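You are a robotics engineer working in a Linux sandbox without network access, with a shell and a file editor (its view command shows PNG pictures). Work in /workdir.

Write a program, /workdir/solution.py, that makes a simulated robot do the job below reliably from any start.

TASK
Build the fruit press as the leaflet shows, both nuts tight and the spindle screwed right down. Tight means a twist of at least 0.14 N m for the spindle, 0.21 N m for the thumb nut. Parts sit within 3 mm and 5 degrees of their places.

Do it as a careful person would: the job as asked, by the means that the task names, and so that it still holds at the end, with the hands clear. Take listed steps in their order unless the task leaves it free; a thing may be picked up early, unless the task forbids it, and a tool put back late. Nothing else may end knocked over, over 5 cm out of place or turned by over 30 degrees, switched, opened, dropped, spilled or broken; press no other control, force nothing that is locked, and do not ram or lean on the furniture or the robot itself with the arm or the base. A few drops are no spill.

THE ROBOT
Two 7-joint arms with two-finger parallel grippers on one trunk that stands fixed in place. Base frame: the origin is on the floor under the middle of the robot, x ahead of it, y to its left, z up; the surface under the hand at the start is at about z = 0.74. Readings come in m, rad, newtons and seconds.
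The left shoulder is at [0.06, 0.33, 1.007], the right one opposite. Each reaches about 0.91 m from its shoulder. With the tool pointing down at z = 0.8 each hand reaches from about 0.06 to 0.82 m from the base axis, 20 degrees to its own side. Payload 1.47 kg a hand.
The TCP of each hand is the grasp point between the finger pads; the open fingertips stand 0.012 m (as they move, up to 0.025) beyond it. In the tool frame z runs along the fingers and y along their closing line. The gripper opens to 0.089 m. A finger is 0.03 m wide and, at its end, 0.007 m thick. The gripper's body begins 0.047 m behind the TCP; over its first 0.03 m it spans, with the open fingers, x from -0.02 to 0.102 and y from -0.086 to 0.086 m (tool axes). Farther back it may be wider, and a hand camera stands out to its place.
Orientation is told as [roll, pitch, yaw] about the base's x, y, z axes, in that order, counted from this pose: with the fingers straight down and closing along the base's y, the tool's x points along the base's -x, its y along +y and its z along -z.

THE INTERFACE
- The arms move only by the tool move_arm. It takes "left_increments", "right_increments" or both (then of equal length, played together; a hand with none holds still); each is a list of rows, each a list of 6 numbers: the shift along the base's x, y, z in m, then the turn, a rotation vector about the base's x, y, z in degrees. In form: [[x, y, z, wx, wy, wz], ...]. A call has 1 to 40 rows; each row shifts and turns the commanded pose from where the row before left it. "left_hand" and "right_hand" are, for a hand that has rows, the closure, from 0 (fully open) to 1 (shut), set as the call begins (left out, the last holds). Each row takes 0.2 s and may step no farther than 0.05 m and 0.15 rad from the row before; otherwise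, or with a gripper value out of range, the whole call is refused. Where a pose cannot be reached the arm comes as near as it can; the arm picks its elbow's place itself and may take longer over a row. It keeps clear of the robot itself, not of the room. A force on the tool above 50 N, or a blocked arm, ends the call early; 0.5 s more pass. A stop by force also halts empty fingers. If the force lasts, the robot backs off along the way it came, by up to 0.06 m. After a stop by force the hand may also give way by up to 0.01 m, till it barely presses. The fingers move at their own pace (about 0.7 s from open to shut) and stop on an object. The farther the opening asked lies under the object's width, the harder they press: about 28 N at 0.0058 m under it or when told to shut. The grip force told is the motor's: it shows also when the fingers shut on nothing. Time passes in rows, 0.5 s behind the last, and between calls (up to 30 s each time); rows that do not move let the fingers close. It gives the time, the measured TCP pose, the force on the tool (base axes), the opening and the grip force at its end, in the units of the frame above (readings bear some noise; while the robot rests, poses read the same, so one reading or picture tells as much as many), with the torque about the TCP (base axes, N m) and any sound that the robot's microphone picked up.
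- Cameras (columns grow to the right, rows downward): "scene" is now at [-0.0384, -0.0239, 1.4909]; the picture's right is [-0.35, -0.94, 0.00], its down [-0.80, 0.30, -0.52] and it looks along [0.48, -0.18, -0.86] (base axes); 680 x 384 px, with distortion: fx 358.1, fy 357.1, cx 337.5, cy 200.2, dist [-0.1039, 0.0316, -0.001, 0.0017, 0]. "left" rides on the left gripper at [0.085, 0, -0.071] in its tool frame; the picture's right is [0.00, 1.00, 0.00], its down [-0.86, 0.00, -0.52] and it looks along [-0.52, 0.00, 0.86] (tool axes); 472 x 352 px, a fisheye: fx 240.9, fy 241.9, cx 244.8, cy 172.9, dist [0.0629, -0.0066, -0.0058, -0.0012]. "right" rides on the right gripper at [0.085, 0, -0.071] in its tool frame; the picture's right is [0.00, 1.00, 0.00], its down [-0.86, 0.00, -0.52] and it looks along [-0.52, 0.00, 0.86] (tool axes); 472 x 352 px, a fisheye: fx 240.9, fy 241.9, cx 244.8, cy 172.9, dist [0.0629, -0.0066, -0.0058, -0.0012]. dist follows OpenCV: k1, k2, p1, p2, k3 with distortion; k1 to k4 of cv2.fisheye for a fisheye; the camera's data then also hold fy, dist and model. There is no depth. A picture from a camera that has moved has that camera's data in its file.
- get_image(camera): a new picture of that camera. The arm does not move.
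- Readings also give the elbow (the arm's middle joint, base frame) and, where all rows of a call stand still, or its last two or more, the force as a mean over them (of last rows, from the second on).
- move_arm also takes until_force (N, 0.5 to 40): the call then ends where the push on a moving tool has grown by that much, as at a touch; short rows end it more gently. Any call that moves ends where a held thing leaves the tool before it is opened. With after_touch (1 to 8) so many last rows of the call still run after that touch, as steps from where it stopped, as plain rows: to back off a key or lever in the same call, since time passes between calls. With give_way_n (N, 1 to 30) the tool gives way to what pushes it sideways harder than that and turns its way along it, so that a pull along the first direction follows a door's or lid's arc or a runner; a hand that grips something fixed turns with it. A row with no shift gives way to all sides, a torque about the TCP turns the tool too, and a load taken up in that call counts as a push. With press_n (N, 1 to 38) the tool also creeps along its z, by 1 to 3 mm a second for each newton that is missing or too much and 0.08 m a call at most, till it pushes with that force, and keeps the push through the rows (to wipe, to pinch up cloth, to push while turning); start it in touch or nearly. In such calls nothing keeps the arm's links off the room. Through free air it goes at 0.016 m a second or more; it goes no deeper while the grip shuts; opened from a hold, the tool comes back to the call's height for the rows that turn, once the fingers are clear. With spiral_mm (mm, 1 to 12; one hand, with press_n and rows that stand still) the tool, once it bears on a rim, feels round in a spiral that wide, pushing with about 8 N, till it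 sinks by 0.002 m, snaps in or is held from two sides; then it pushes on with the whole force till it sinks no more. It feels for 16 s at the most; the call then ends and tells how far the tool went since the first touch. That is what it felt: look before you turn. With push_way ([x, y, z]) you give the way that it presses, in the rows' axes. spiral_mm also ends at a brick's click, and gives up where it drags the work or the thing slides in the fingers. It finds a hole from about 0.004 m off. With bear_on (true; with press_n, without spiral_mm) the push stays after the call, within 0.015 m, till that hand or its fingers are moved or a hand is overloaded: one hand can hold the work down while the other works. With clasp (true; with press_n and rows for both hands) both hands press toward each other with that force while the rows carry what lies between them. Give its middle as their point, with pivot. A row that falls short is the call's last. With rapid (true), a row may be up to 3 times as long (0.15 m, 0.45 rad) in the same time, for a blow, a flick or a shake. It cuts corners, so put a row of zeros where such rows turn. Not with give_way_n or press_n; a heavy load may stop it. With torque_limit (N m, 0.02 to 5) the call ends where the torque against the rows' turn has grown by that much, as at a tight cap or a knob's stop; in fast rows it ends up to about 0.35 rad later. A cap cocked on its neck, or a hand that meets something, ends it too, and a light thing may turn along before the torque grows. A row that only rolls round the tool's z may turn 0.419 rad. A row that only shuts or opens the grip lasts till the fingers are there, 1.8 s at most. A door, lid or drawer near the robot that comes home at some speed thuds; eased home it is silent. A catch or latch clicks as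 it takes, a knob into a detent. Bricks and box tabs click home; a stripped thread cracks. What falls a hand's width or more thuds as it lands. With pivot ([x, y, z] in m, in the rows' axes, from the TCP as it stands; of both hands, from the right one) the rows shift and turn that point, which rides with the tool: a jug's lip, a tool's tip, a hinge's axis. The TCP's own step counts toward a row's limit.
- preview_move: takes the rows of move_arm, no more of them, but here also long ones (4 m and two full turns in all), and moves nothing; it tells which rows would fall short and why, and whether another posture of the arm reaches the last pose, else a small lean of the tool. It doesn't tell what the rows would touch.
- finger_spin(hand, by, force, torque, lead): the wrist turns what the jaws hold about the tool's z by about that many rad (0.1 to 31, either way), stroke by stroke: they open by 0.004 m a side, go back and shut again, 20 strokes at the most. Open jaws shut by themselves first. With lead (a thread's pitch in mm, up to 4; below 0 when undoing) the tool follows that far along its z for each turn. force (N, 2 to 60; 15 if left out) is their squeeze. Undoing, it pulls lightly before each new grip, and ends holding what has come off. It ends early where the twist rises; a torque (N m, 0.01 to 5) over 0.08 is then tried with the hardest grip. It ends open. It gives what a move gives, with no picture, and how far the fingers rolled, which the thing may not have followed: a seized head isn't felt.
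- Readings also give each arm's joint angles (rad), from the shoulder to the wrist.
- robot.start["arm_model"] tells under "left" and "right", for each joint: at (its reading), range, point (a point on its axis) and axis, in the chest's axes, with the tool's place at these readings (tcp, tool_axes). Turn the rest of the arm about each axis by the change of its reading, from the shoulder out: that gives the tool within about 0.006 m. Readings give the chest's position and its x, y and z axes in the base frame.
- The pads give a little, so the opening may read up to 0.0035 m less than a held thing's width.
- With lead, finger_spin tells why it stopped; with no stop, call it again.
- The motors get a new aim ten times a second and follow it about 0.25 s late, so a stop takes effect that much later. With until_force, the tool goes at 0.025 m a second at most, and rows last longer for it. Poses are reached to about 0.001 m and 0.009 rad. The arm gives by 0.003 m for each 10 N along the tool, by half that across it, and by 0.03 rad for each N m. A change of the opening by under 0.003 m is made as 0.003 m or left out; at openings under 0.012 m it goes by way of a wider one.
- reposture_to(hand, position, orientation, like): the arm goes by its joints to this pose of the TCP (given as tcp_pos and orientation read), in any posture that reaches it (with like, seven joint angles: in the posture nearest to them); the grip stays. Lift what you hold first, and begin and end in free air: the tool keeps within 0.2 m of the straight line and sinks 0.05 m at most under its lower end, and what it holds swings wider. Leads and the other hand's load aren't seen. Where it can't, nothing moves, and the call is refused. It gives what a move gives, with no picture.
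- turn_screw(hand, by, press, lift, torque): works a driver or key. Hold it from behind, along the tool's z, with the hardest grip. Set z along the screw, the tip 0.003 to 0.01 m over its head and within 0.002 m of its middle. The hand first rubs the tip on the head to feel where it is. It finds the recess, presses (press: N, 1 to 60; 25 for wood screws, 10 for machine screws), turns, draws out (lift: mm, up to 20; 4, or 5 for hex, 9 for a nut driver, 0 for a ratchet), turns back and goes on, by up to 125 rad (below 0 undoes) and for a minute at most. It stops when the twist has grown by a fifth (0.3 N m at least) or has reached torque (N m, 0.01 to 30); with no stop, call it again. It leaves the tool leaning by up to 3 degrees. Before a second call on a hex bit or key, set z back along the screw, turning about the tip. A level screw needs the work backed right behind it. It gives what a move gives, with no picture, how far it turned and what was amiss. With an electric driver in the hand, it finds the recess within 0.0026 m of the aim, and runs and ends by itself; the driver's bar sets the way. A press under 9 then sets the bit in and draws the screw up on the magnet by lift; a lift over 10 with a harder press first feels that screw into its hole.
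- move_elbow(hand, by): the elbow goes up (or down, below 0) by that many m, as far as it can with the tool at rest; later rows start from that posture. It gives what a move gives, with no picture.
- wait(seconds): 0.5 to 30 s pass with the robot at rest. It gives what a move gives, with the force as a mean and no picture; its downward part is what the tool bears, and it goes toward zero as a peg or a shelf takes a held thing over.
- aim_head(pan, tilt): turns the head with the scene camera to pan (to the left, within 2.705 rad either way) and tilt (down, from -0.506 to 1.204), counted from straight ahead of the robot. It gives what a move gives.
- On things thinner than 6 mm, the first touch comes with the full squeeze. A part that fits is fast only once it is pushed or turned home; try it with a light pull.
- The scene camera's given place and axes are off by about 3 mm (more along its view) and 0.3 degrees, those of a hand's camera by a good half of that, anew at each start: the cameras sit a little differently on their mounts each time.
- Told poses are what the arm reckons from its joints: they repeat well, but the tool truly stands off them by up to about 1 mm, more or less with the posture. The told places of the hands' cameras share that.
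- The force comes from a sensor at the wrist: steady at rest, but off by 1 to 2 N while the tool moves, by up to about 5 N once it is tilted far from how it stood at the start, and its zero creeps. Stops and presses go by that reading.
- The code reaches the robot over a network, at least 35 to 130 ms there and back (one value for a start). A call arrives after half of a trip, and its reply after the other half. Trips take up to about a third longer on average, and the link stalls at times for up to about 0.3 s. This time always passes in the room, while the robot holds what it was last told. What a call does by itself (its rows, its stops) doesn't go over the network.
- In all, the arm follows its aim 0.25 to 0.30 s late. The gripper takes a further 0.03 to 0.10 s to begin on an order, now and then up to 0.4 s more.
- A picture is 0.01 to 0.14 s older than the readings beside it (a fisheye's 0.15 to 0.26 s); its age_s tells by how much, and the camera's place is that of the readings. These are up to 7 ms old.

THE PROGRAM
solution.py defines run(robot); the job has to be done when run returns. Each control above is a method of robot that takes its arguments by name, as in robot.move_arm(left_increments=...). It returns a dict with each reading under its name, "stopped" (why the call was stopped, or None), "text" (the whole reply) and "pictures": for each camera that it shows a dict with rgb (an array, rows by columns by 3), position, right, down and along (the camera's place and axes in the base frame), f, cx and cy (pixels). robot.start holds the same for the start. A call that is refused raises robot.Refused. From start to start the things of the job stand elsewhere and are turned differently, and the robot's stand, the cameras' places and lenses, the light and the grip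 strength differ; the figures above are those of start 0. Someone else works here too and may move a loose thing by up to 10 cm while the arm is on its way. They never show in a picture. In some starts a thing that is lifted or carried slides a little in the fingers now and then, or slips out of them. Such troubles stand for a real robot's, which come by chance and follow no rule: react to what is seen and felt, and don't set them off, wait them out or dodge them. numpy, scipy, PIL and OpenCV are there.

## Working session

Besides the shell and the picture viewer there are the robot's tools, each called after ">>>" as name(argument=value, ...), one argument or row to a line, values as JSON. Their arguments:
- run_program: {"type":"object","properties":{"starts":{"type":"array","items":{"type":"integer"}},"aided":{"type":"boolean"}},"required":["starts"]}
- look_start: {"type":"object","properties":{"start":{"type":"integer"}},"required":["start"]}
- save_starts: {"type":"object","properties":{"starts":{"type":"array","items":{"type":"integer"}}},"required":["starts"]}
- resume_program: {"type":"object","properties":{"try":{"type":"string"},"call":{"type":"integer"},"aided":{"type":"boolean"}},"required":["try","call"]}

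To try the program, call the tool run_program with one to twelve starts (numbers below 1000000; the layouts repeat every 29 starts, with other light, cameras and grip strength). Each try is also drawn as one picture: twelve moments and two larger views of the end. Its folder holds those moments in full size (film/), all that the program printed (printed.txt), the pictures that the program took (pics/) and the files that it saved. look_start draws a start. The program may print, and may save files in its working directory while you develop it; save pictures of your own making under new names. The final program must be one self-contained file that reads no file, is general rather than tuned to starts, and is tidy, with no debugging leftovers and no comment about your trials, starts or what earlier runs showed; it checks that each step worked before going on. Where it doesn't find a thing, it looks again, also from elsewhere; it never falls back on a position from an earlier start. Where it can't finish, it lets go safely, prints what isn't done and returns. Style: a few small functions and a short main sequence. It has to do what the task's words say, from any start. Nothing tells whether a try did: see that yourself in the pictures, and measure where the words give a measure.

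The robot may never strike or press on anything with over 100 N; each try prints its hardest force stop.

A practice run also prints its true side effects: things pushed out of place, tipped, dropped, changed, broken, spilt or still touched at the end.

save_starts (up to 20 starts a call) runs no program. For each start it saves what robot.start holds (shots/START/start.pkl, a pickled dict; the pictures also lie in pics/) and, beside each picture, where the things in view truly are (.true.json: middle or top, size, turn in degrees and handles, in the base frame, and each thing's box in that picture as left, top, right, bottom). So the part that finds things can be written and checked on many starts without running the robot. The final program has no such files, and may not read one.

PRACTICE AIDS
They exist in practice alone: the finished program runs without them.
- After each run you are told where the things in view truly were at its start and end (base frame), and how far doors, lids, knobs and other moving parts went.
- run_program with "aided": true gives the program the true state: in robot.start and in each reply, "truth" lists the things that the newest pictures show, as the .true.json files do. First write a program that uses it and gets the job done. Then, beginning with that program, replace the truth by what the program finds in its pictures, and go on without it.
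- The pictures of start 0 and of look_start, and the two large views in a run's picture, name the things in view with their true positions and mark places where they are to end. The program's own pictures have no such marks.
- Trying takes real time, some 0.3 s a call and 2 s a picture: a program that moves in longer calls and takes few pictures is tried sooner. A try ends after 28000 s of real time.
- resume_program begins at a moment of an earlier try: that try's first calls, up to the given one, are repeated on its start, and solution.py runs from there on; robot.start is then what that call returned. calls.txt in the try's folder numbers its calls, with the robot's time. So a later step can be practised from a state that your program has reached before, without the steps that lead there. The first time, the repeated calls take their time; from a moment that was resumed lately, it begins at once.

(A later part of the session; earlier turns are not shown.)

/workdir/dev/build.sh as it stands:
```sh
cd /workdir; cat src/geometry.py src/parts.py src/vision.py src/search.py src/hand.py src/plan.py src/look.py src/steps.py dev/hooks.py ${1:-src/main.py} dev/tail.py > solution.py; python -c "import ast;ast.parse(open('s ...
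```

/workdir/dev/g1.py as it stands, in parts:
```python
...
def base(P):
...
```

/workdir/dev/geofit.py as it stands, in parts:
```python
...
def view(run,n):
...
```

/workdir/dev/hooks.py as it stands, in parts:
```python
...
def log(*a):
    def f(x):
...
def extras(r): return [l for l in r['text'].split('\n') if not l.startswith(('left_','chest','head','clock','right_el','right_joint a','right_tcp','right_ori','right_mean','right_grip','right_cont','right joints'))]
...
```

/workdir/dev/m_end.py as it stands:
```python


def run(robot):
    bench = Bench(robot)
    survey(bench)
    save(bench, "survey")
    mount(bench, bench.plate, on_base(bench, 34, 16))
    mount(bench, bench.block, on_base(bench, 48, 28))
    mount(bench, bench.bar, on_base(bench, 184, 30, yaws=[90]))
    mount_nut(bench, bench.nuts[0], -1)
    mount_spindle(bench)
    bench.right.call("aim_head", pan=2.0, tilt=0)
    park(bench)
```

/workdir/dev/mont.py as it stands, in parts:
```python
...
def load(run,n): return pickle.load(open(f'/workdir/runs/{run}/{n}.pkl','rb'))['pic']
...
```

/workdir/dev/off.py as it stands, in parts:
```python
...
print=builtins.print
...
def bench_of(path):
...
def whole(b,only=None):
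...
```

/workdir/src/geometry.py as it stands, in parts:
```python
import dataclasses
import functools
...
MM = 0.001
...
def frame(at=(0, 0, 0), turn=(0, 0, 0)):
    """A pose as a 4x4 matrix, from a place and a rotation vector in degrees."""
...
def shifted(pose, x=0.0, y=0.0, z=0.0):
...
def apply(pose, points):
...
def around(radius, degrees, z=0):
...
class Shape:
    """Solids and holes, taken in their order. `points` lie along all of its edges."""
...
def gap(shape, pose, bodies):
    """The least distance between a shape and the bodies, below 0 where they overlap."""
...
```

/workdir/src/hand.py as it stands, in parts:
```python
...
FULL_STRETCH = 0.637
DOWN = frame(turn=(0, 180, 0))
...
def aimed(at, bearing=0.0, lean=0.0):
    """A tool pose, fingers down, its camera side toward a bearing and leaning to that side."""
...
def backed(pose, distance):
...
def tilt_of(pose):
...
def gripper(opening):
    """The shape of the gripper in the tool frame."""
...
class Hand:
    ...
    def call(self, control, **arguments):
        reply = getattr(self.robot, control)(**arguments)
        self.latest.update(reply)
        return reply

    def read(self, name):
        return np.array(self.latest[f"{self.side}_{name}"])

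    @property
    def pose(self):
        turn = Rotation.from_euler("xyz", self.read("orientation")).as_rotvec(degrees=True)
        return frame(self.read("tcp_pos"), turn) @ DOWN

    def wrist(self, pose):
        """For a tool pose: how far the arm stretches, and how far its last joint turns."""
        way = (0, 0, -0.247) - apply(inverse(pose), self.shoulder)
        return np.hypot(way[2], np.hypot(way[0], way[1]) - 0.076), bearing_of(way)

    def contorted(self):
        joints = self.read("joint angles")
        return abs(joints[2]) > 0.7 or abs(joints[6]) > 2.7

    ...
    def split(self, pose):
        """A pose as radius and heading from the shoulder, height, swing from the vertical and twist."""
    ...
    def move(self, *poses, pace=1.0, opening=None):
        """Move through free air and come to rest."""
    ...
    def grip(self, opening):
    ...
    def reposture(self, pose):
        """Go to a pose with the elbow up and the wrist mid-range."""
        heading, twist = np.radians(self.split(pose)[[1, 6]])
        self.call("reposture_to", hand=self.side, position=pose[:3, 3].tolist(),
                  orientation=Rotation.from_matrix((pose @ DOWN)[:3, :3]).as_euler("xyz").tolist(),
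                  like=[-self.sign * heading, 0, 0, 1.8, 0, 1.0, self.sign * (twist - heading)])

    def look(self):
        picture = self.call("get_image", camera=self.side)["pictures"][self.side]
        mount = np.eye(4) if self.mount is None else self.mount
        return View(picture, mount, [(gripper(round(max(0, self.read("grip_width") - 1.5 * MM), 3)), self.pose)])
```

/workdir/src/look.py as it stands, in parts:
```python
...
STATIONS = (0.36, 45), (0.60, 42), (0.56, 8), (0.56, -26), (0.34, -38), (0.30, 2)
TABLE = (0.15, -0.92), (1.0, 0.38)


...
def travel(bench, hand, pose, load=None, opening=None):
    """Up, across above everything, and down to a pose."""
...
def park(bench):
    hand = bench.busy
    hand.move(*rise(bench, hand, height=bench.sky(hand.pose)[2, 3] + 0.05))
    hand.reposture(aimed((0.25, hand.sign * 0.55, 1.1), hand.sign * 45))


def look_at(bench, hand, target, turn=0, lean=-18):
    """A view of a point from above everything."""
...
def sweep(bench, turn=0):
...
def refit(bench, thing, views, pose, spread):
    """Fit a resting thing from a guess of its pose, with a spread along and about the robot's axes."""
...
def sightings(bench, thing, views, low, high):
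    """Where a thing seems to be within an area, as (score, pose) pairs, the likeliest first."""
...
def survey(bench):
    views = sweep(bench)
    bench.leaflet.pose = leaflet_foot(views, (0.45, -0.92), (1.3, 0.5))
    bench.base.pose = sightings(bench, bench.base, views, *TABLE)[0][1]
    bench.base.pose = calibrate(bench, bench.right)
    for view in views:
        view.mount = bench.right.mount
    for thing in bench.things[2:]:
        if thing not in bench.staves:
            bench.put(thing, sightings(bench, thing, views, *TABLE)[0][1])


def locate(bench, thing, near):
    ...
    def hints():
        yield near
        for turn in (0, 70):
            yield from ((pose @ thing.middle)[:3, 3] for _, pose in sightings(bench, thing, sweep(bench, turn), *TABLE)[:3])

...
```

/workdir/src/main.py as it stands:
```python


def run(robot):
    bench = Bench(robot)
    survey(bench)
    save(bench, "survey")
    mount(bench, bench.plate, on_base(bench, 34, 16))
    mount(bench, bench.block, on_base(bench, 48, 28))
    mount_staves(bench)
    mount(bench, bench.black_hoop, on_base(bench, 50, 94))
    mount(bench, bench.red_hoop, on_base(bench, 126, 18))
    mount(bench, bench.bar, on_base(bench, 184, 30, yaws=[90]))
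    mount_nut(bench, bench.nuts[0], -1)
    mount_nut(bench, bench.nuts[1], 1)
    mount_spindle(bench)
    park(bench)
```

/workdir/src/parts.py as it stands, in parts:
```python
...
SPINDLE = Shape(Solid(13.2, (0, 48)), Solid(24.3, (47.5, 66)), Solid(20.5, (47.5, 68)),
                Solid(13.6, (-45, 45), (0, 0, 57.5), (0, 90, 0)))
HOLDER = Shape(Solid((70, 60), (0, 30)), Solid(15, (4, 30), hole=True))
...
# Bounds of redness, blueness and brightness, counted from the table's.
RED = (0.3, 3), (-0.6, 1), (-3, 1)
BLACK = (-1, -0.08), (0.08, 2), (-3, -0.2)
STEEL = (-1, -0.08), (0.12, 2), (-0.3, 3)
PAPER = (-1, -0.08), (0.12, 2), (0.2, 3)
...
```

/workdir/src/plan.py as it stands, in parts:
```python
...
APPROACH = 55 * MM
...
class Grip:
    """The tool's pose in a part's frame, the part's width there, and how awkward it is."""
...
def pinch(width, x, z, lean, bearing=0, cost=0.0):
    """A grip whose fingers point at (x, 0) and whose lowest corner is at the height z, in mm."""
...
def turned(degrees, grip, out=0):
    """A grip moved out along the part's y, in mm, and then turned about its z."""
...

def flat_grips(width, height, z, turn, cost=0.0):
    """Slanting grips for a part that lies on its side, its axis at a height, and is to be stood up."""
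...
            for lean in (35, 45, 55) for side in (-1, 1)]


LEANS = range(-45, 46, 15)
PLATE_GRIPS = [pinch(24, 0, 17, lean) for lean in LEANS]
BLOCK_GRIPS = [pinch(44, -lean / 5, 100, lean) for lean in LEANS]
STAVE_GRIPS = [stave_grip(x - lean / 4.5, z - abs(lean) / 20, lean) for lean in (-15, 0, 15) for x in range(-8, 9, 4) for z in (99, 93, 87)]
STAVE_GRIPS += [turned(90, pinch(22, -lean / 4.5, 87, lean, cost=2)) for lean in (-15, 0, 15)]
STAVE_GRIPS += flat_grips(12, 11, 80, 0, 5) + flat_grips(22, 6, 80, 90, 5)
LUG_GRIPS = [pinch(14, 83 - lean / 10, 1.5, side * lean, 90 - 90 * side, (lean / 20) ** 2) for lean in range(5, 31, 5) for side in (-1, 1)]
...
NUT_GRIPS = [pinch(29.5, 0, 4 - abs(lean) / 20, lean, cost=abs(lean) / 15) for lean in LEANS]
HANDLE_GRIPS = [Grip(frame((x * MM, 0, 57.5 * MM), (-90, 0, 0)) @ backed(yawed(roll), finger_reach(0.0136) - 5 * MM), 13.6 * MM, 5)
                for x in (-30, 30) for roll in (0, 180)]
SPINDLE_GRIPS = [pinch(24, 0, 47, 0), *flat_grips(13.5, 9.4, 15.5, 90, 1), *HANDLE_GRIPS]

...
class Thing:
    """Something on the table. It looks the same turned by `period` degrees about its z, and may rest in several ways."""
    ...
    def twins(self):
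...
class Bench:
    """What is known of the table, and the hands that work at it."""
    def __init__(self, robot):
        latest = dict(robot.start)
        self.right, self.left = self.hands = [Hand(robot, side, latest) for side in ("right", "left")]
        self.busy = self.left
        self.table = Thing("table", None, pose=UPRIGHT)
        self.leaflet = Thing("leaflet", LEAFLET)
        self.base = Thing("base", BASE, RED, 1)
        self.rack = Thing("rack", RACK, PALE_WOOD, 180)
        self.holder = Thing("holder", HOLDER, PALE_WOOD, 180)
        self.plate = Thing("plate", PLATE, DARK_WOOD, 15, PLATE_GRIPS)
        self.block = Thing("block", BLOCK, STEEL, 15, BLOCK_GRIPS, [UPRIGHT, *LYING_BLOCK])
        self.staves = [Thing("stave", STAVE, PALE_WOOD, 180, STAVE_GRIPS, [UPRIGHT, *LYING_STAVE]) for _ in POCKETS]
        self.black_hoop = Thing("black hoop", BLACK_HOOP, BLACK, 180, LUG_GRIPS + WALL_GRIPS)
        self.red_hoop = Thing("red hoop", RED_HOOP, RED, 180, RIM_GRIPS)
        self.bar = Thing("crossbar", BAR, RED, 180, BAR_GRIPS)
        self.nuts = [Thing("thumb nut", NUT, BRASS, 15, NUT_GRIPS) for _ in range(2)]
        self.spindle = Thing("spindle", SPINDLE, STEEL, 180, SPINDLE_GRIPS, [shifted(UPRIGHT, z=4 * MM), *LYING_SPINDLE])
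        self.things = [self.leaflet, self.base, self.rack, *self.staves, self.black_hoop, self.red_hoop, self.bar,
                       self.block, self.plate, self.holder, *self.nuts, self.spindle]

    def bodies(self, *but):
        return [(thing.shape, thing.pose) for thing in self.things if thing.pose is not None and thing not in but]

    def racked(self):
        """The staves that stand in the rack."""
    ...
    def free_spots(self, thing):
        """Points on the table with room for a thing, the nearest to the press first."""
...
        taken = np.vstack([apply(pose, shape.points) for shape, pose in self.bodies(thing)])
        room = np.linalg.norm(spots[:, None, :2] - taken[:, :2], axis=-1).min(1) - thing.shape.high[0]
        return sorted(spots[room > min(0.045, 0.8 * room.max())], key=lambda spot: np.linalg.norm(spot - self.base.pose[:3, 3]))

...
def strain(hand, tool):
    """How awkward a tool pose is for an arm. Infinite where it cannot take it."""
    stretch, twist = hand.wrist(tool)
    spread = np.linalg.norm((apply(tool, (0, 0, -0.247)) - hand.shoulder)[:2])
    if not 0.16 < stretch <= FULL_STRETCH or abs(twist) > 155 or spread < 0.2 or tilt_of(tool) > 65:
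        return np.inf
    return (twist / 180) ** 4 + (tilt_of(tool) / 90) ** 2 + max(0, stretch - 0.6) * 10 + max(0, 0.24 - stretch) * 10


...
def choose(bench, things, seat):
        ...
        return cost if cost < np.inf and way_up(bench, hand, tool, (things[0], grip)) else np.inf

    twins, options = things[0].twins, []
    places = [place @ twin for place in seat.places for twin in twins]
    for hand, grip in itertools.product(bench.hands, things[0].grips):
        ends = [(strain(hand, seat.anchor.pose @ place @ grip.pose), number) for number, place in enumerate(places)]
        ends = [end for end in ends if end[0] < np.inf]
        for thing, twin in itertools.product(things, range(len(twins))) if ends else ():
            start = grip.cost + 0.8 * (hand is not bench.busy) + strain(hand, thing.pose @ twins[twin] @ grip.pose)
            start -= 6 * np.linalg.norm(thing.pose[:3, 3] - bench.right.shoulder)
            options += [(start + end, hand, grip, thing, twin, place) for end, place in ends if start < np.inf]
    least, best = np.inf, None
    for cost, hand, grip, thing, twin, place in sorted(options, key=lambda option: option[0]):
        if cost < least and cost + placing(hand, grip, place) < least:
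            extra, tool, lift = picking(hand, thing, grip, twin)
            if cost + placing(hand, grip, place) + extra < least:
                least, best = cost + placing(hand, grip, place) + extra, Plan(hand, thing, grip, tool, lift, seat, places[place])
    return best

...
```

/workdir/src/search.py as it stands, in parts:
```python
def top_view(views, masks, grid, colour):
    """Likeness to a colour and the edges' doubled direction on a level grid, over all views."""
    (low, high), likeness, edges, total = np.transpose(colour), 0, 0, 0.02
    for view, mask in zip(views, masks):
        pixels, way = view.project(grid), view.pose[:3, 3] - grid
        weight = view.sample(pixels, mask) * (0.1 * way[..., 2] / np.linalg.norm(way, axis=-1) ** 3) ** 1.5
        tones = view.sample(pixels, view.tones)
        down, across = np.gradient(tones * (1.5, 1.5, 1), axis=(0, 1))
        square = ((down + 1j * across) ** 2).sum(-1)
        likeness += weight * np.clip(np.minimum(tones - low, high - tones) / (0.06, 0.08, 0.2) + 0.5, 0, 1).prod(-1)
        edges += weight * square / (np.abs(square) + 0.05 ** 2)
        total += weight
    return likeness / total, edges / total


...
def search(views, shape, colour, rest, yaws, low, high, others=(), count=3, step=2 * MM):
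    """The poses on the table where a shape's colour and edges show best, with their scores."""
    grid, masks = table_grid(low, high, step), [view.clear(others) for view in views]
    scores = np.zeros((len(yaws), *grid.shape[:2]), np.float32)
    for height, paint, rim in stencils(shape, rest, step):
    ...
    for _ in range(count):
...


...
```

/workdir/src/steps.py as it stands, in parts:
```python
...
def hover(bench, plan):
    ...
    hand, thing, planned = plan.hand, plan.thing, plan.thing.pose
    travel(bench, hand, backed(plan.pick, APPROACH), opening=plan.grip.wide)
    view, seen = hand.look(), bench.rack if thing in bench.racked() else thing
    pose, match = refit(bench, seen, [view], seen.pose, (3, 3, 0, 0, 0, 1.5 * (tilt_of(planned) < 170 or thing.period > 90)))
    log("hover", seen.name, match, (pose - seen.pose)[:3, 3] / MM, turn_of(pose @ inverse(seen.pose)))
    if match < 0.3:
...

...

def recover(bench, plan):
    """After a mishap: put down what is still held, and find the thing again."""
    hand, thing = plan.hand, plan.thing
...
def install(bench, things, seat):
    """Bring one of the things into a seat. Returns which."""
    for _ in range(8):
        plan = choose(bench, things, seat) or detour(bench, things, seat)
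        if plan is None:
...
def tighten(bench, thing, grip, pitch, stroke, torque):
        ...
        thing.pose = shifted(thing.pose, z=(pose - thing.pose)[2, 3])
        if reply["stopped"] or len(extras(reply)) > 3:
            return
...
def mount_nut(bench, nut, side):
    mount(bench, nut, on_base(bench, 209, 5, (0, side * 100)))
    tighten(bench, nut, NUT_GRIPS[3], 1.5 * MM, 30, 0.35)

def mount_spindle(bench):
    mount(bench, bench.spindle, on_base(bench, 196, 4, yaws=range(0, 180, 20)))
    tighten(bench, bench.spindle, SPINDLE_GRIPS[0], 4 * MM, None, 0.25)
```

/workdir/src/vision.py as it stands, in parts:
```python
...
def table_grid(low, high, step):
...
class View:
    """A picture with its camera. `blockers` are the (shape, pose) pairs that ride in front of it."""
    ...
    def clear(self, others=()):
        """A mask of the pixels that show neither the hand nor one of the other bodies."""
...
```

View /workdir/dev/a.png

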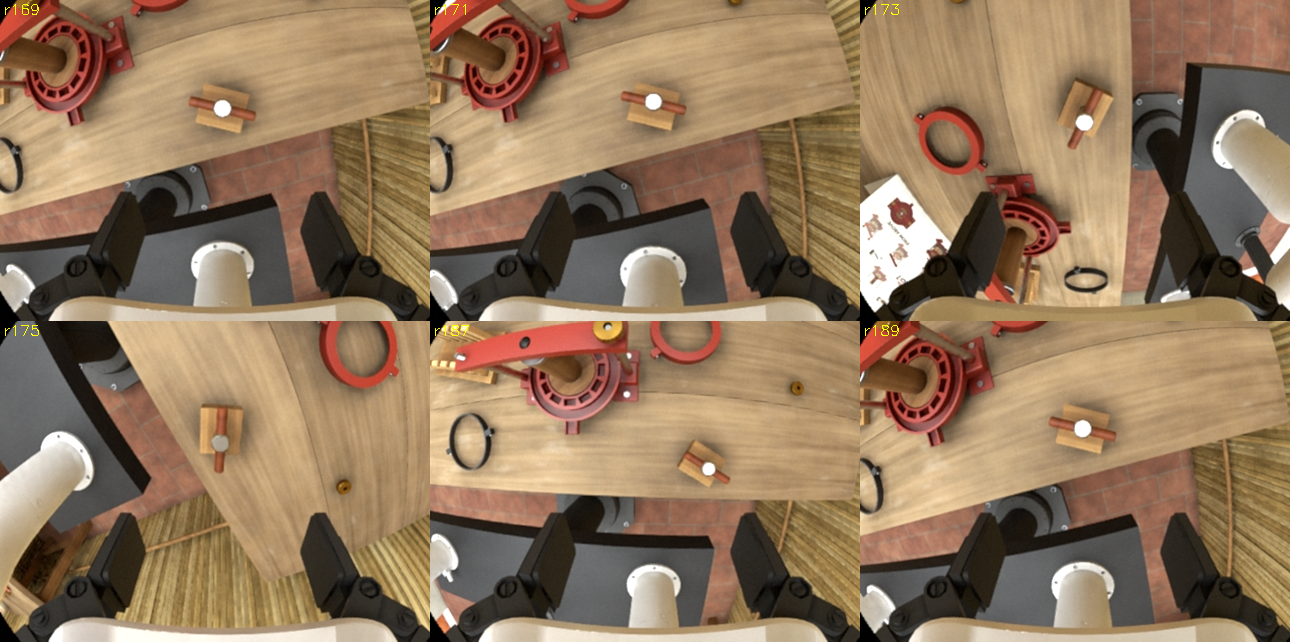

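```bash
cd /workdir && cat > dev/ed.py <<'E'
def sub(p,a,b):
    p='/workdir/src/'+p if '/' not in p else p
    s=open(p).read(); assert s.count(a)==1,(p,a,s.count(a)); open(p,'w').write(s.replace(a,b))
def between(p,a,b,new):
    p='/workdir/src/'+p if '/' not in p else p
    s=open(p).read(); i=s.index(a); j=s.index(b,i) if b else len(s); open(p,'w').write(s[:i]+new+s[j:])
E
cat > /tmp/e.py <<'E'
import sys; sys.path.insert(0,'/workdir/dev')
from ed import *
between('plan.py','def flat_grips','LEANS =','''def flat_grips(width, height, slants, turn, cost):
    """Slanting grips, from (lean, z) pairs, to stand up a part that lies with its axis at a height."""
    return [turned(turn, pinch(width, height - 1.7 - 15 * np.cos(np.radians(lean)), z, side * lean, 90 + 90 * side, cost))
            for lean, z in slants for side in (-1, 1)]


''')
sub('plan.py','flat_grips(12, 11, 80, 0, 5) + flat_grips(22, 6, 80, 90, 5)','flat_grips(12, 11, SLANTS, 0, 5) + flat_grips(22, 6, SLANTS, 90, 5)')
sub('plan.py','LEANS = range(-45, 46, 15)\n','LEANS = range(-45, 46, 15)\nSLANTS = (35, 80), (45, 80), (55, 80)\n')
sub('plan.py','flat_grips(13.5, 9.4, 15.5, 90, 1)','flat_grips(13.5, 9.4, ((55, 8), (64, 11)), 90, 1)')
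sub('plan.py','''        spots = table_grid((0.29, -0.66), (0.63, 0.3), 0.04).reshape(-1, 3)
''','''        spots = table_grid(*self.base.pose[:2, 3] + [(-0.13, -0.45), (0.16, 0.33)], 0.04).reshape(-1, 3)
''')
sub('plan.py','''    def bodies(self, *but):''','''    @property
    def area(self):
        """The corners of the part of the table that the parts lie on."""
        return self.base.pose[:2, 3] + [(-0.24, -0.7), (0.42, 0.55)]

    def bodies(self, *but):''')
sub('plan.py','''    if not 0.16 < stretch <= FULL_STRETCH or abs(twist) > 155 or spread < 0.2 or tilt_of(tool) > 65:
''','''    beside = np.linalg.norm((apply(tool, [(0.09, 0, -0.08), (0, 0, -0.2)]) - hand.shoulder * (1, -1, 1))[:, :2], axis=1).min()
    if not 0.16 < stretch <= FULL_STRETCH or abs(twist) > 155 or min(spread, beside) < 0.2 or tilt_of(tool) > 65:
''')
sub('plan.py','''            start = grip.cost + 0.8 * (hand is not bench.busy) + strain(hand, thing.pose @ twins[twin] @ grip.pose)
''','''            start = grip.cost + 0.8 * (hand is not bench.busy) + strain(hand, thing.pose @ twins[twin] @ grip.pose)
            start += sum(bench.mishaps.count(choice) for choice in (hand, grip))
''')
sub('plan.py','''        self.busy = self.left
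''','''        self.busy, self.mishaps = self.left, []
''')
sub('steps.py','''    for _ in range(8):
        plan = choose''','''    bench.mishaps = []
    for _ in range(8):
        plan = choose''')
sub('steps.py','''            recover(bench, plan)
''','''            bench.mishaps += [plan.hand, plan.grip]
            recover(bench, plan)
''')
sub('plan.py','Thing("spindle", SPINDLE, STEEL,','Thing("spindle", SPINDLE, STEEL + HANDLE,')
sub('parts.py','RED = (0.3, 3), (-0.6, 1), (-3, 1)\n','RED = (0.3, 3), (-0.6, 1), (-3, 1)\nHANDLE = (0.22, 3), (-0.8, 0.2), (-3, 1)\n')
sub('search.py','(low, high), likeness, edges, total = np.transpose(colour), 0, 0, 0.02','(low, high), likeness, edges, total = np.reshape(colour, (-1, 1, 1, 3, 2)).transpose(4, 0, 1, 2, 3), 0, 0, 0.02')
sub('search.py','+ 0.5, 0, 1).prod(-1)','+ 0.5, 0, 1).prod(-1).max(0)')
sub('search.py','[view.clear(others) for view in views]','[view.clear([body for body in others if body[0] is not HOLDER]) for view in views]')
sub('look.py','hand.reposture(aimed((0.25, hand.sign * 0.55, 1.1), hand.sign * 45))','hand.reposture(aimed((0.24, hand.sign * 0.68, 1.1), hand.sign * 60))')
sub('look.py','TABLE = (0.15, -0.92), (1.0, 0.38)\n','')
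sub('look.py','sightings(bench, bench.base, views, *TABLE)','sightings(bench, bench.base, views, (0.25, -0.6), (0.75, 0.2))')
sub('look.py','sightings(bench, thing, views, *TABLE)','sightings(bench, thing, views, *bench.area)')
sub('look.py','sweep(bench, turn), *TABLE)','sweep(bench, turn), *bench.area)')
between('hand.py','        self.call("reposture_to"','    def look(','''        with contextlib.suppress(self.robot.Refused):
            self.call("reposture_to", hand=self.side, position=pose[:3, 3].tolist(),
                      orientation=Rotation.from_matrix((pose @ DOWN)[:3, :3]).as_euler("xyz").tolist(),
                      like=[-self.sign * heading, 0, 0, 1.8, 0, 1.0, self.sign * (twist - heading)])

''')
sub('geometry.py','import dataclasses','import contextlib\nimport dataclasses')
between('steps.py','    travel(bench, hand, backed(plan.pick, APPROACH)','    log("hover"','''    seen, lying = bench.rack if thing in bench.racked() else thing, tilt_of(planned) < 170
    views = [look_at(bench, hand, (planned @ thing.middle)[:3, 3])] if lying else []
    travel(bench, hand, backed(plan.pick, APPROACH), opening=plan.grip.wide)
    pose, match = refit(bench, seen, [*views, hand.look()], seen.pose, (2, 2, 1, 1, 1, 1.5) if lying else (3, 3, 0, 0, 0, 1.5 * (thing.period > 90)))
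''')
sub('steps.py','1.5 * MM, 30, 0.35)','1.5 * MM, 30, 0.3)')
sub('steps.py','4 * MM, None, 0.25)','4 * MM, None, 0.21)')
sub('steps.py',' or len(extras(reply)) > 3','')
E
python /tmp/e.py; sh dev/build.sh dev/m_end.py; cat > /tmp/t.py <<'E'
import sys; sys.path.insert(0,'/workdir/dev')
from off import *
def getview(run,n,mount):
    d=pickle.load(open(f'/workdir/runs/{run}/v/{n}.pkl','rb')); v=View(d['pic'],mount,[(gripper(round(d['width'],3)),d['tool'])]); v.n=n; return v
for g in SPINDLE_GRIPS: print(np.round([gap(gripper(o),g.pose,[(Shape(*SPINDLE.solids[1:]),np.eye(4))])*1000 for o in (g.shut,g.wide)],1),end=' ')
print()
for run in sys.argv[1:]:
    b=bench_of(run+'/state_survey.pkl'); ns=sorted(int(f[:-4]) for f in os.listdir(f'/workdir/runs/{run}/v'))[:6]
    sightings(b,b.spindle,[getview(run,n,b.right.mount) for n in ns],*b.area)
    whole(b,['spindle','crossbar'])
E
cd /tmp; (OMP_NUM_THREADS=1 python /tmp/t.py 019_start0 019_start1 019_start2 020_start3 > /tmp/o0 2>&1 & OMP_NUM_THREADS=1 python /tmp/t.py 020_start4 020_start5 020_start6 > /tmp/o1 2>&1; wait); cat /tmp/o0 /tmp/o1
```

```text
[-0.1  6.9] [2.  5.6] [2.  5.6] [0.7 4.3] [0.7 4.3] [0.2 5. ] [0.2 5. ] [0.2 4.9] [0.2 4.9] 
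  30     0s found spindle 0.65+0.64 [ 258.1  -345.03  750.25] t84 0.57+0.61 [ 257.54 -344.44  748.94] t86
   crossbar  r x0 z3 lean15 c0.1 tw50/58 st0.24 w32 0.1s
   spindle  r x0 z11 lean-64 c3.0 tw-4/-82 st0.21 w14 1.1s
  30     0s found spindle 0.64+0.64 [ 261.59 -347.05  750.29] t88 0.65+0.63 [ 261.45 -347.07  750.17] t88
   crossbar  r x-25 z3 lean0 c0.8 tw32/70 st0.17 w32 2.7s
   spindle  NONE
  28     0s found spindle 0.66+0.59 [ 344.98 -232.63  749.77] t88 0.65+0.59 [ 345.14 -233.13  749.86] t88
   crossbar  r x0 z3 lean0 c0.0 tw39/63 st0.32 w32 0.1s
   spindle  r x30 z58 lean-0 c5.0 tw-80/-5 st0.24 w14 ->table [ 0.62 -0.31] 5.0s || r x0 z11 lean-64 c3.0 tw73/71 st0.47 w14 2.0s
  28     0s found spindle 1.02+0.65 [ 356.81 -409.92  782.46] t0 0.27+0.35 [ 594.2  -851.84  750.3 ] t89
   stave 240 l x4 z87 lean0 c0.7 tw-83/-75 st0.55 w12 ->rack [0.55 0.05] 3.3s || r x0 z99 lean0 c1.7 tw37/-45 st0.55 w12 1.7s
   crossbar  r x50 z3 lean30 c2.1 tw44/64 st0.45 w32 5.2s
   spindle  r x0 z47 lean0 c0.0 tw76/1 st0.24 w24 0.1s
[-0.1  6.9] [2.  5.6] [2.  5.6] [0.7 4.3] [0.7 4.3] [0.2 5. ] [0.2 5. ] [0.2 4.9] [0.2 4.9] 
  30     0s found spindle 0.96+0.74 [ 301.07 -546.41  777.18] t1 0.40+0.44 [ 284.68 -518.56  751.74] t88
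   crossbar  r x0 z3 lean30 c0.4 tw47/76 st0.18 w32 0.1s
   spindle  r x0 z47 lean0 c0.0 tw44/-10 st0.25 w24 0.1s
  28     0s found spindle 0.69+0.66 [ 312.55 -314.31  749.63] t89 0.66+0.66 [ 313.42 -314.27  749.82] t89
   crossbar  r x50 z3 lean0 c1.7 tw77/57 st0.27 w32 2.5s
   spindle  l x-30 z58 lean-0 c5.0 tw72/39 st0.59 w14 ->table [0.41 0.05] 7.6s || l x0 z11 lean64 c3.0 tw-68/-91 st0.29 w14 1.8s
  30     0s found spindle 0.65+0.67 [ 308.08 -510.29  750.56] t89 0.64+0.65 [ 308.   -510.47  750.37] t88
   crossbar  r x0 z3 lean15 c0.1 tw50/77 st0.46 w32 0.3s
   spindle  r x-30 z58 lean-0 c5.0 tw122/25 st0.23 w14 ->table [ 0.49 -0.54] 2.1s || r x0 z11 lean64 c3.0 tw-81/0 st0.33 w14 2.0s
```

```bash
cd /workdir && cat > dev/m_prev.py <<'E'


def run(robot):
    bench = Bench(robot)
    hand = bench.right
    park(bench)
    for heading in (-40, 0, 40):
        for twist in (-130, -70, 0, 70, 130):
            hand.move(aimed(hand.shoulder * (1, 1, 0) + around(0.35, heading, 1.12), heading + twist))
            out = []
            for z in (1.03, 0.78):
                ok = None
                for r in (0.22, 0.19, 0.16, 0.13):
                    top = aimed(hand.shoulder * (1, 1, 0) + around(r, heading, 1.12), heading + twist)
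                    rows = hand.rows([top, shifted(top, z=z - 1.12)], 0.048, 8)
                    reply = robot.preview_move(right_increments=rows)
                    if 'fall short' in reply['text']:
                        ok = (ok, reply['text'].split('(')[1][:46]); break
                    ok = r
                out.append(ok)
            log(heading, twist, round(hand.wrist(aimed(hand.shoulder * (1, 1, 0) + around(0.16, heading, 0.78), heading + twist))[0], 2), out)
    hand.call("aim_head", pan=2.0, tilt=0)
E
sh dev/build.sh dev/m_prev.py
```

```text
(no output)
```

>>> run_program(
  starts=[1],
  aided=true,
)

```text
start 1: the program ran to its end; ended at 70 s after 124 calls; force stops 0; side effects: none; picture: runs/021_start1/film.png
truly, at the start (base frame, m): stave middle [0.481, 0.161, 0.801], turned -76.0 degrees; stave middle [0.559, 0.146, 0.801], turned -76.0 degrees; stave middle [0.506, 0.063, 0.801], turned -76.0 degrees; stave middle [0.576, 0.08, 0.801], turned -76.0 degrees; stave middle [0.542, 0.212, 0.801], turned -76.0 degrees; stave middle [0.498, 0.096, 0.801], turned -76.0 degrees; stave middle [0.584, 0.047, 0.801], turned -76.0 degrees; stave middle [0.514, 0.03, 0.801], turned -76.0 degrees; stave middle [0.551, 0.179, 0.801], turned -76.0 degrees; stave middle [0.473, 0.194, 0.801], turned -76.0 degrees; stave middle [0.567, 0.113, 0.801], turned -76.0 degrees; stave middle [0.489, 0.129, 0.801], turned -76.0 degrees; black hoop middle [0.308, 0.156, 0.749], turned -83.0 degrees; red top hoop middle [0.451, -0.412, 0.75], turned 11.0 degrees; pressing plate middle [0.393, -0.628, 0.761], turned 90.0 degrees; pressing block middle [0.53, -0.594, 0.806], turned 22.0 degrees
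truly, at the end (base frame, m): stave middle [0.481, 0.161, 0.801], turned -76.0 degrees; stave middle [0.559, 0.146, 0.801], turned -76.0 degrees; stave middle [0.506, 0.063, 0.801], turned -76.0 degrees; stave middle [0.576, 0.08, 0.801], turned -76.0 degrees; stave middle [0.542, 0.212, 0.801], turned -76.0 degrees; stave middle [0.498, 0.096, 0.801], turned -76.0 degrees; stave middle [0.584, 0.047, 0.801], turned -76.0 degrees; stave middle [0.514, 0.03, 0.801], turned -76.0 degrees; stave middle [0.551, 0.179, 0.801], turned -76.0 degrees; stave middle [0.473, 0.194, 0.801], turned -76.0 degrees; stave middle [0.567, 0.113, 0.801], turned -76.0 degrees; stave middle [0.489, 0.129, 0.801], turned -76.0 degrees; black hoop middle [0.308, 0.156, 0.749], turned -83.0 degrees; red top hoop middle [0.451, -0.412, 0.75], turned 11.0 degrees; pressing plate middle [0.393, -0.628, 0.761], turned 90.0 degrees; pressing block middle [0.53, -0.594, 0.806], turned 22.0 degrees
```

```bash
cd /workdir && cat runs/021_start1/log.txt | cut -c12-200
```

```text
 -40 -130 0.09 [0.13, (0.19, 'row 12: joint 4, 7 at its end ')]
 -40 -70 0.09 [0.13, (0.19, 'row 12: joint 2, 4 at its end ')]
 -40 0 0.09 [0.13, (0.19, 'row 12: joint 2, 4 at its end ')]
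 -40 70 0.09 [0.13, (0.19, 'row 12: joint 2, 4 at its end ')]
 -40 130 0.09 [0.13, (0.19, 'row 12: joint 2, 4 at its end ')]
 0 -130 0.09 [0.13, (0.19, 'row 12: joint 4, 7 at its end ')]
 0 -70 0.09 [0.13, (0.19, 'row 12: joint 2, 4 at its end ')]
 0 0 0.09 [0.13, (0.19, 'row 12: joint 2, 4 at its end ')]
 0 70 0.09 [0.13, (0.19, 'row 12: joint 2, 4 at its end ')]
 0 130 0.09 [0.13, (0.19, 'row 12: joint 2, 4 at its end ')]
 40 -130 0.09 [0.13, (0.19, 'row 12: joint 4, 7 at its end ')]
 40 -70 0.09 [0.13, (0.19, 'row 12: joint 2, 4 at its end ')]
 40 0 0.09 [0.13, (0.19, 'row 12: joint 2, 4 at its end ')]
 40 70 0.09 [0.13, (0.19, 'row 12: joint 2, 4 at its end ')]
 40 130 0.09 [0.13, (0.19, 'row 12: joint 2, 4 at its end ')]
```

```bash
cd /workdir && cat > /tmp/e.py <<'E'
import sys; sys.path.insert(0,'/workdir/dev')
from ed import *
sub('plan.py','if not 0.16 < stretch <= FULL_STRETCH or abs(twist) > 155 or min(spread, beside) < 0.2','if not 0.125 < stretch <= FULL_STRETCH or abs(twist) > 155 or min(spread, beside) < 0.19')
between('plan.py','HANDLE_GRIPS =','SPINDLE_GRIPS =','''HANDLE_GRIPS = [Grip(frame((x * MM, 0, 57.5 * MM), (90, 0, 0)) @ pinch(13.6, 0, -5 - abs(lean) / 9, lean, bearing).pose, 13.6 * MM, 5 + abs(lean) / 18)
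                for x in (-33, 33) for lean in (-18, 0, 18) for bearing in (0, 180)]
''')
E
python /tmp/e.py; sh dev/build.sh dev/m_end.py; cd /tmp; (OMP_NUM_THREADS=1 python /tmp/t.py 019_start0 019_start1 019_start2 > /tmp/o0 2>&1 & OMP_NUM_THREADS=1 python /tmp/t.py 020_start4 020_start5 020_start6 > /tmp/o1 2>&1; wait); cat /tmp/o0 /tmp/o1 | grep -v found
```

```text
[-0.1  6.9] [2.  5.6] [2.  5.6] [0.7 4.3] [0.7 4.3] [0.2 7.2] [0.2 5.4] [0.2 7.2] [0.2 7.2] [0.2 5.4] [0.2 7.2] [0.2 5.3] [0.2 7.2] [0.2 7.1] [0.2 7.1] [0.2 7.2] [0.2 5.3] 
   crossbar  r x0 z3 lean15 c0.1 tw50/58 st0.24 w32 0.1s
   spindle  r x0 z11 lean-64 c3.0 tw-4/-82 st0.21 w14 1.0s
   crossbar  l x-25 z3 lean-15 c0.9 tw139/-38 st0.54 w32 1.9s
   spindle  r x-33 z58 lean0 c6.0 tw4/54 st0.18 w14 ->table [ 0.48 -0.42] 7.0s || r x0 z11 lean64 c3.0 tw-44/-50 st0.25 w14 1.6s
   crossbar  r x0 z3 lean0 c0.0 tw39/63 st0.32 w32 0.1s
   spindle  r x33 z58 lean0 c5.0 tw-80/-5 st0.24 w14 ->table [ 0.62 -0.31] 4.5s || r x0 z11 lean-64 c3.0 tw73/71 st0.47 w14 1.8s
[-0.1  6.9] [2.  5.6] [2.  5.6] [0.7 4.3] [0.7 4.3] [0.2 7.2] [0.2 5.4] [0.2 7.2] [0.2 7.2] [0.2 5.4] [0.2 7.2] [0.2 5.3] [0.2 7.2] [0.2 7.1] [0.2 7.1] [0.2 7.2] [0.2 5.3] 
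   crossbar  r x0 z3 lean15 c0.1 tw59/78 st0.13 w32 0.2s
   spindle  r x0 z47 lean0 c0.0 tw44/-10 st0.25 w24 0.1s
   crossbar  r x50 z3 lean0 c1.7 tw77/57 st0.27 w32 2.3s
   spindle  r x-33 z58 lean0 c5.0 tw-7/53 st0.15 w14 ->table [ 0.53 -0.37] 8.1s || r x0 z11 lean64 c3.0 tw-53/-69 st0.30 w14 1.7s
   crossbar  r x0 z3 lean15 c0.1 tw50/77 st0.46 w32 0.3s
   spindle  r x-33 z58 lean0 c5.0 tw122/26 st0.23 w14 ->table [ 0.49 -0.54] 3.0s || r x0 z11 lean64 c3.0 tw-81/0 st0.33 w14 1.8s
```

```bash
cd /workdir && sed -i 's/^    mount_nut(bench, bench.nuts\[0\], -1)/&\n    mount_nut(bench, bench.nuts[1], 1)/; s/    bench.right.call("aim_head", pan=2.0, tilt=0)/    look_around(bench, bench.right, bench.spindle.pose[:3, 3])/' dev/m_end.py && sh dev/build.sh dev/m_end.py
```

```text
(no output)
```

>>> run_program(
  starts=[1,3,4,5,7,8],
  aided=true,
)

```text
start 1: the program ran to its end; ended at 928 s after 357 calls; force stops 0; side effects: none; picture: runs/022_start1/film.png
truly, at the start (base frame, m): stave middle [0.481, 0.161, 0.801], turned -76.0 degrees; stave middle [0.559, 0.146, 0.801], turned -76.0 degrees; stave middle [0.506, 0.063, 0.801], turned -76.0 degrees; stave middle [0.576, 0.08, 0.801], turned -76.0 degrees; stave middle [0.542, 0.212, 0.801], turned -76.0 degrees; stave middle [0.498, 0.096, 0.801], turned -76.0 degrees; stave middle [0.584, 0.047, 0.801], turned -76.0 degrees; stave middle [0.514, 0.03, 0.801], turned -76.0 degrees; stave middle [0.551, 0.179, 0.801], turned -76.0 degrees; stave middle [0.473, 0.194, 0.801], turned -76.0 degrees; stave middle [0.567, 0.113, 0.801], turned -76.0 degrees; stave middle [0.489, 0.129, 0.801], turned -76.0 degrees; black hoop middle [0.308, 0.156, 0.749], turned -83.0 degrees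; red top hoop middle [0.451, -0.412, 0.75], turned 11.0 degrees; pressing plate middle [0.393, -0.628, 0.761], turned 90.0 degrees; pressing block middle [0.53, -0.594, 0.806], turned 22.0 degrees
truly, at the end (base frame, m): stave middle [0.481, 0.161, 0.801], turned -76.0 degrees; stave middle [0.559, 0.146, 0.801], turned -76.0 degrees; stave middle [0.506, 0.063, 0.801], turned -76.0 degrees; stave middle [0.576, 0.08, 0.801], turned -76.0 degrees; stave middle [0.542, 0.212, 0.801], turned -76.0 degrees; stave middle [0.498, 0.096, 0.801], turned -76.0 degrees; stave middle [0.584, 0.047, 0.801], turned -76.0 degrees; stave middle [0.514, 0.03, 0.801], turned -76.0 degrees; stave middle [0.551, 0.179, 0.801], turned -76.0 degrees; stave middle [0.473, 0.194, 0.801], turned -76.0 degrees; stave middle [0.567, 0.113, 0.801], turned -76.0 degrees; stave middle [0.489, 0.129, 0.801], turned -76.0 degrees; black hoop middle [0.308, 0.156, 0.749], turned -83.0 degrees; red top hoop middle [0.451, -0.412, 0.75], turned 11.0 degrees; pressing plate middle [0.417, -0.17, 0.795], turned 166.0 degrees; pressing block middle [0.417, -0.17, 0.854], turned 83.0 degrees

start 3: the program ran to its end; ended at 911 s after 346 calls; force stops 0; side effects: none; picture: runs/022_start3/film.png
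truly, at the start (base frame, m): stave middle [0.58, 0.183, 0.801], turned -105.0 degrees; stave middle [0.64, 0.132, 0.801], turned -105.0 degrees; stave middle [0.553, 0.085, 0.801], turned -105.0 degrees; stave middle [0.623, 0.066, 0.801], turned -105.0 degrees; stave middle [0.658, 0.197, 0.801], turned -105.0 degrees; stave middle [0.562, 0.118, 0.801], turned -105.0 degrees; stave middle [0.614, 0.033, 0.801], turned -105.0 degrees; stave middle [0.544, 0.052, 0.801], turned -105.0 degrees; stave middle [0.649, 0.165, 0.801], turned -105.0 degrees; stave middle [0.589, 0.216, 0.801], turned -105.0 degrees; stave middle [0.632, 0.099, 0.801], turned -105.0 degrees; stave middle [0.571, 0.151, 0.801], turned -105.0 degrees; black hoop middle [0.393, 0.116, 0.749], turned -75.0 degrees; red top hoop middle [0.609, -0.37, 0.75], turned 133.0 degrees; pressing plate middle [0.385, -0.529, 0.761], turned 82.0 degrees; pressing block middle [0.66, -0.64, 0.806], turned 135.0 degrees
truly, at the end (base frame, m): stave middle [0.58, 0.183, 0.801], turned -105.0 degrees; stave middle [0.64, 0.132, 0.801], turned -105.0 degrees; stave middle [0.553, 0.085, 0.801], turned -105.0 degrees; stave middle [0.623, 0.066, 0.801], turned -105.0 degrees; stave middle [0.658, 0.197, 0.801], turned -105.0 degrees; stave middle [0.562, 0.118, 0.801], turned -105.0 degrees; stave middle [0.614, 0.033, 0.801], turned -105.0 degrees; stave middle [0.544, 0.052, 0.801], turned -105.0 degrees; stave middle [0.649, 0.165, 0.801], turned -105.0 degrees; stave middle [0.589, 0.216, 0.801], turned -105.0 degrees; stave middle [0.632, 0.099, 0.801], turned -105.0 degrees; stave middle [0.571, 0.151, 0.801], turned -105.0 degrees; black hoop middle [0.393, 0.116, 0.749], turned -75.0 degrees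; red top hoop middle [0.609, -0.37, 0.75], turned 133.0 degrees; pressing plate middle [0.516, -0.17, 0.795], turned 127.0 degrees; pressing block middle [0.516, -0.17, 0.854], turned -179.0 degrees

start 4: the program ran to its end; ended at 932 s after 372 calls; force stops 0; side effects: none; picture: runs/022_start4/film.png
truly, at the start (base frame, m): stave middle [0.501, 0.054, 0.801], turned -96.0 degrees; stave middle [0.569, 0.013, 0.801], turned -96.0 degrees; stave middle [0.49, -0.047, 0.801], turned -96.0 degrees; stave middle [0.562, -0.055, 0.801], turned -96.0 degrees; stave middle [0.576, 0.08, 0.801], turned -96.0 degrees; stave middle [0.494, -0.013, 0.801], turned -96.0 degrees; stave middle [0.558, -0.089, 0.801], turned -96.0 degrees; stave middle [0.487, -0.081, 0.801], turned -96.0 degrees; stave middle [0.573, 0.047, 0.801], turned -96.0 degrees; stave middle [0.505, 0.088, 0.801], turned -96.0 degrees; stave middle [0.565, -0.021, 0.801], turned -96.0 degrees; stave middle [0.498, 0.021, 0.801], turned -96.0 degrees; black hoop middle [0.315, 0.037, 0.749], turned -66.0 degrees; red top hoop middle [0.486, -0.498, 0.75], turned -96.0 degrees; pressing plate middle [0.243, -0.799, 0.761], turned -30.0 degrees; pressing block middle [0.371, -0.646, 0.806], turned 156.0 degrees
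truly, at the end (base frame, m): stave middle [0.501, 0.054, 0.801], turned -96.0 degrees; stave middle [0.569, 0.013, 0.801], turned -96.0 degrees; stave middle [0.49, -0.047, 0.801], turned -96.0 degrees; stave middle [0.562, -0.055, 0.801], turned -96.0 degrees; stave middle [0.576, 0.08, 0.801], turned -96.0 degrees; stave middle [0.494, -0.013, 0.801], turned -96.0 degrees; stave middle [0.558, -0.089, 0.801], turned -96.0 degrees; stave middle [0.487, -0.081, 0.801], turned -96.0 degrees; stave middle [0.573, 0.047, 0.801], turned -96.0 degrees; stave middle [0.505, 0.088, 0.801], turned -96.0 degrees; stave middle [0.565, -0.021, 0.801], turned -96.0 degrees; stave middle [0.498, 0.021, 0.801], turned -96.0 degrees; black hoop middle [0.315, 0.037, 0.749], turned -66.0 degrees; red top hoop middle [0.486, -0.498, 0.75], turned -96.0 degrees; pressing plate middle [0.417, -0.27, 0.795], turned 60.0 degrees; pressing block middle [0.417, -0.27, 0.854], turned -143.0 degrees

start 5: the program ran to its end; ended at 753 s after 292 calls; force stops 2, the hardest at 55 N; side effects: tq spindle is still touched; picture: runs/022_start5/film.png
truly, at the start (base frame, m): stave middle [0.554, 0.165, 0.801], turned -105.0 degrees; stave middle [0.614, 0.113, 0.801], turned -105.0 degrees; stave middle [0.527, 0.066, 0.801], turned -105.0 degrees; stave middle [0.597, 0.047, 0.801], turned -105.0 degrees; stave middle [0.632, 0.179, 0.801], turned -105.0 degrees; stave middle [0.536, 0.099, 0.801], turned -105.0 degrees; stave middle [0.588, 0.015, 0.801], turned -105.0 degrees; stave middle [0.518, 0.033, 0.801], turned -105.0 degrees; stave middle [0.623, 0.146, 0.801], turned -105.0 degrees; stave middle [0.563, 0.197, 0.801], turned -105.0 degrees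; stave middle [0.606, 0.08, 0.801], turned -105.0 degrees; stave middle [0.545, 0.132, 0.801], turned -105.0 degrees; black hoop middle [0.392, 0.107, 0.749], turned -91.0 degrees; red top hoop middle [0.507, -0.334, 0.75], turned -170.0 degrees; pressing plate middle [0.394, -0.68, 0.761], turned 129.0 degrees; pressing block middle [0.482, -0.503, 0.806], turned -90.0 degrees
truly, at the end (base frame, m): stave middle [0.554, 0.165, 0.801], turned -105.0 degrees; stave middle [0.614, 0.113, 0.801], turned -105.0 degrees; stave middle [0.527, 0.066, 0.801], turned -105.0 degrees; stave middle [0.597, 0.047, 0.801], turned -105.0 degrees; stave middle [0.632, 0.179, 0.801], turned -105.0 degrees; stave middle [0.536, 0.099, 0.801], turned -105.0 degrees; stave middle [0.588, 0.015, 0.801], turned -105.0 degrees; stave middle [0.518, 0.033, 0.801], turned -105.0 degrees; stave middle [0.623, 0.146, 0.801], turned -105.0 degrees; stave middle [0.563, 0.197, 0.801], turned -105.0 degrees; stave middle [0.606, 0.08, 0.801], turned -105.0 degrees; stave middle [0.545, 0.132, 0.801], turned -105.0 degrees; black hoop middle [0.392, 0.107, 0.749], turned -91.0 degrees; red top hoop middle [0.507, -0.334, 0.75], turned -170.0 degrees; pressing plate middle [0.465, -0.119, 0.795], turned -156.0 degrees; pressing block middle [0.465, -0.12, 0.854], turned -45.0 degrees
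CRASH Trouble('stopped in row 3 (right hand): the force on the tool passed its limit at 55 N (the readings are from after the stop); the commanded pose is now the measured one')

start 7: the program ran to its end; ended at 881 s after 340 calls; force stops 0; side effects: none; picture: runs/022_start7/film.png
truly, at the start (base frame, m): stave middle [0.437, 0.208, 0.801], turned -97.0 degrees; stave middle [0.504, 0.165, 0.801], turned -97.0 degrees; stave middle [0.424, 0.107, 0.801], turned -97.0 degrees; stave middle [0.495, 0.098, 0.801], turned -97.0 degrees; stave middle [0.513, 0.233, 0.801], turned -97.0 degrees; stave middle [0.428, 0.141, 0.801], turned -97.0 degrees; stave middle [0.491, 0.064, 0.801], turned -97.0 degrees; stave middle [0.42, 0.073, 0.801], turned -97.0 degrees; stave middle [0.508, 0.199, 0.801], turned -97.0 degrees; stave middle [0.441, 0.242, 0.801], turned -97.0 degrees; stave middle [0.5, 0.132, 0.801], turned -97.0 degrees; stave middle [0.433, 0.174, 0.801], turned -97.0 degrees; black hoop middle [0.285, 0.143, 0.749], turned 95.0 degrees; red top hoop middle [0.571, -0.358, 0.75], turned -12.0 degrees; pressing plate middle [0.503, -0.588, 0.761], turned -102.0 degrees; pressing block middle [0.213, -0.575, 0.806], turned 177.0 degrees
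truly, at the end (base frame, m): stave middle [0.437, 0.208, 0.801], turned -97.0 degrees; stave middle [0.504, 0.165, 0.801], turned -97.0 degrees; stave middle [0.424, 0.107, 0.801], turned -97.0 degrees; stave middle [0.495, 0.098, 0.801], turned -97.0 degrees; stave middle [0.513, 0.233, 0.801], turned -97.0 degrees; stave middle [0.428, 0.141, 0.801], turned -97.0 degrees; stave middle [0.491, 0.064, 0.801], turned -97.0 degrees; stave middle [0.42, 0.073, 0.801], turned -97.0 degrees; stave middle [0.508, 0.199, 0.801], turned -97.0 degrees; stave middle [0.441, 0.242, 0.801], turned -97.0 degrees; stave middle [0.5, 0.132, 0.801], turned -97.0 degrees; stave middle [0.433, 0.174, 0.801], turned -97.0 degrees; black hoop middle [0.285, 0.143, 0.749], turned 95.0 degrees; red top hoop middle [0.571, -0.358, 0.75], turned -12.0 degrees; pressing plate middle [0.416, -0.12, 0.795], turned -42.0 degrees; pressing block middle [0.417, -0.119, 0.854], turned -94.0 degrees

start 8: the program ran to its end; ended at 952 s after 350 calls; force stops 0; side effects: none; picture: runs/022_start8/film.png
truly, at the start (base frame, m): stave middle [0.608, 0.104, 0.801], turned -104.0 degrees; stave middle [0.67, 0.054, 0.801], turned -104.0 degrees; stave middle [0.583, 0.005, 0.801], turned -104.0 degrees; stave middle [0.653, -0.012, 0.801], turned -104.0 degrees; stave middle [0.687, 0.119, 0.801], turned -104.0 degrees; stave middle [0.592, 0.038, 0.801], turned -104.0 degrees; stave middle [0.645, -0.045, 0.801], turned -104.0 degrees; stave middle [0.575, -0.028, 0.801], turned -104.0 degrees; stave middle [0.678, 0.086, 0.801], turned -104.0 degrees; stave middle [0.617, 0.137, 0.801], turned -104.0 degrees; stave middle [0.661, 0.021, 0.801], turned -104.0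 degrees; stave middle [0.6, 0.071, 0.801], turned -104.0 degrees; black hoop middle [0.412, 0.172, 0.749], turned 90.0 degrees; red top hoop middle [0.656, -0.306, 0.75], turned 98.0 degrees; pressing plate middle [0.549, -0.689, 0.761], turned -158.0 degrees; pressing block middle [0.375, -0.659, 0.806], turned -1.0 degrees
truly, at the end (base frame, m): stave middle [0.608, 0.104, 0.801], turned -104.0 degrees; stave middle [0.67, 0.054, 0.801], turned -104.0 degrees; stave middle [0.583, 0.005, 0.801], turned -104.0 degrees; stave middle [0.653, -0.012, 0.801], turned -104.0 degrees; stave middle [0.687, 0.119, 0.801], turned -104.0 degrees; stave middle [0.592, 0.038, 0.801], turned -104.0 degrees; stave middle [0.645, -0.045, 0.801], turned -104.0 degrees; stave middle [0.575, -0.028, 0.801], turned -104.0 degrees; stave middle [0.678, 0.086, 0.801], turned -104.0 degrees; stave middle [0.617, 0.137, 0.801], turned -104.0 degrees; stave middle [0.661, 0.021, 0.801], turned -104.0 degrees; stave middle [0.6, 0.071, 0.801], turned -104.0 degrees; black hoop middle [0.412, 0.172, 0.749], turned 90.0 degrees; red top hoop middle [0.656, -0.306, 0.75], turned 98.0 degrees; pressing plate middle [0.517, -0.17, 0.795], turned -114.0 degrees; pressing block middle [0.517, -0.169, 0.854], turned 59.0 degrees
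```

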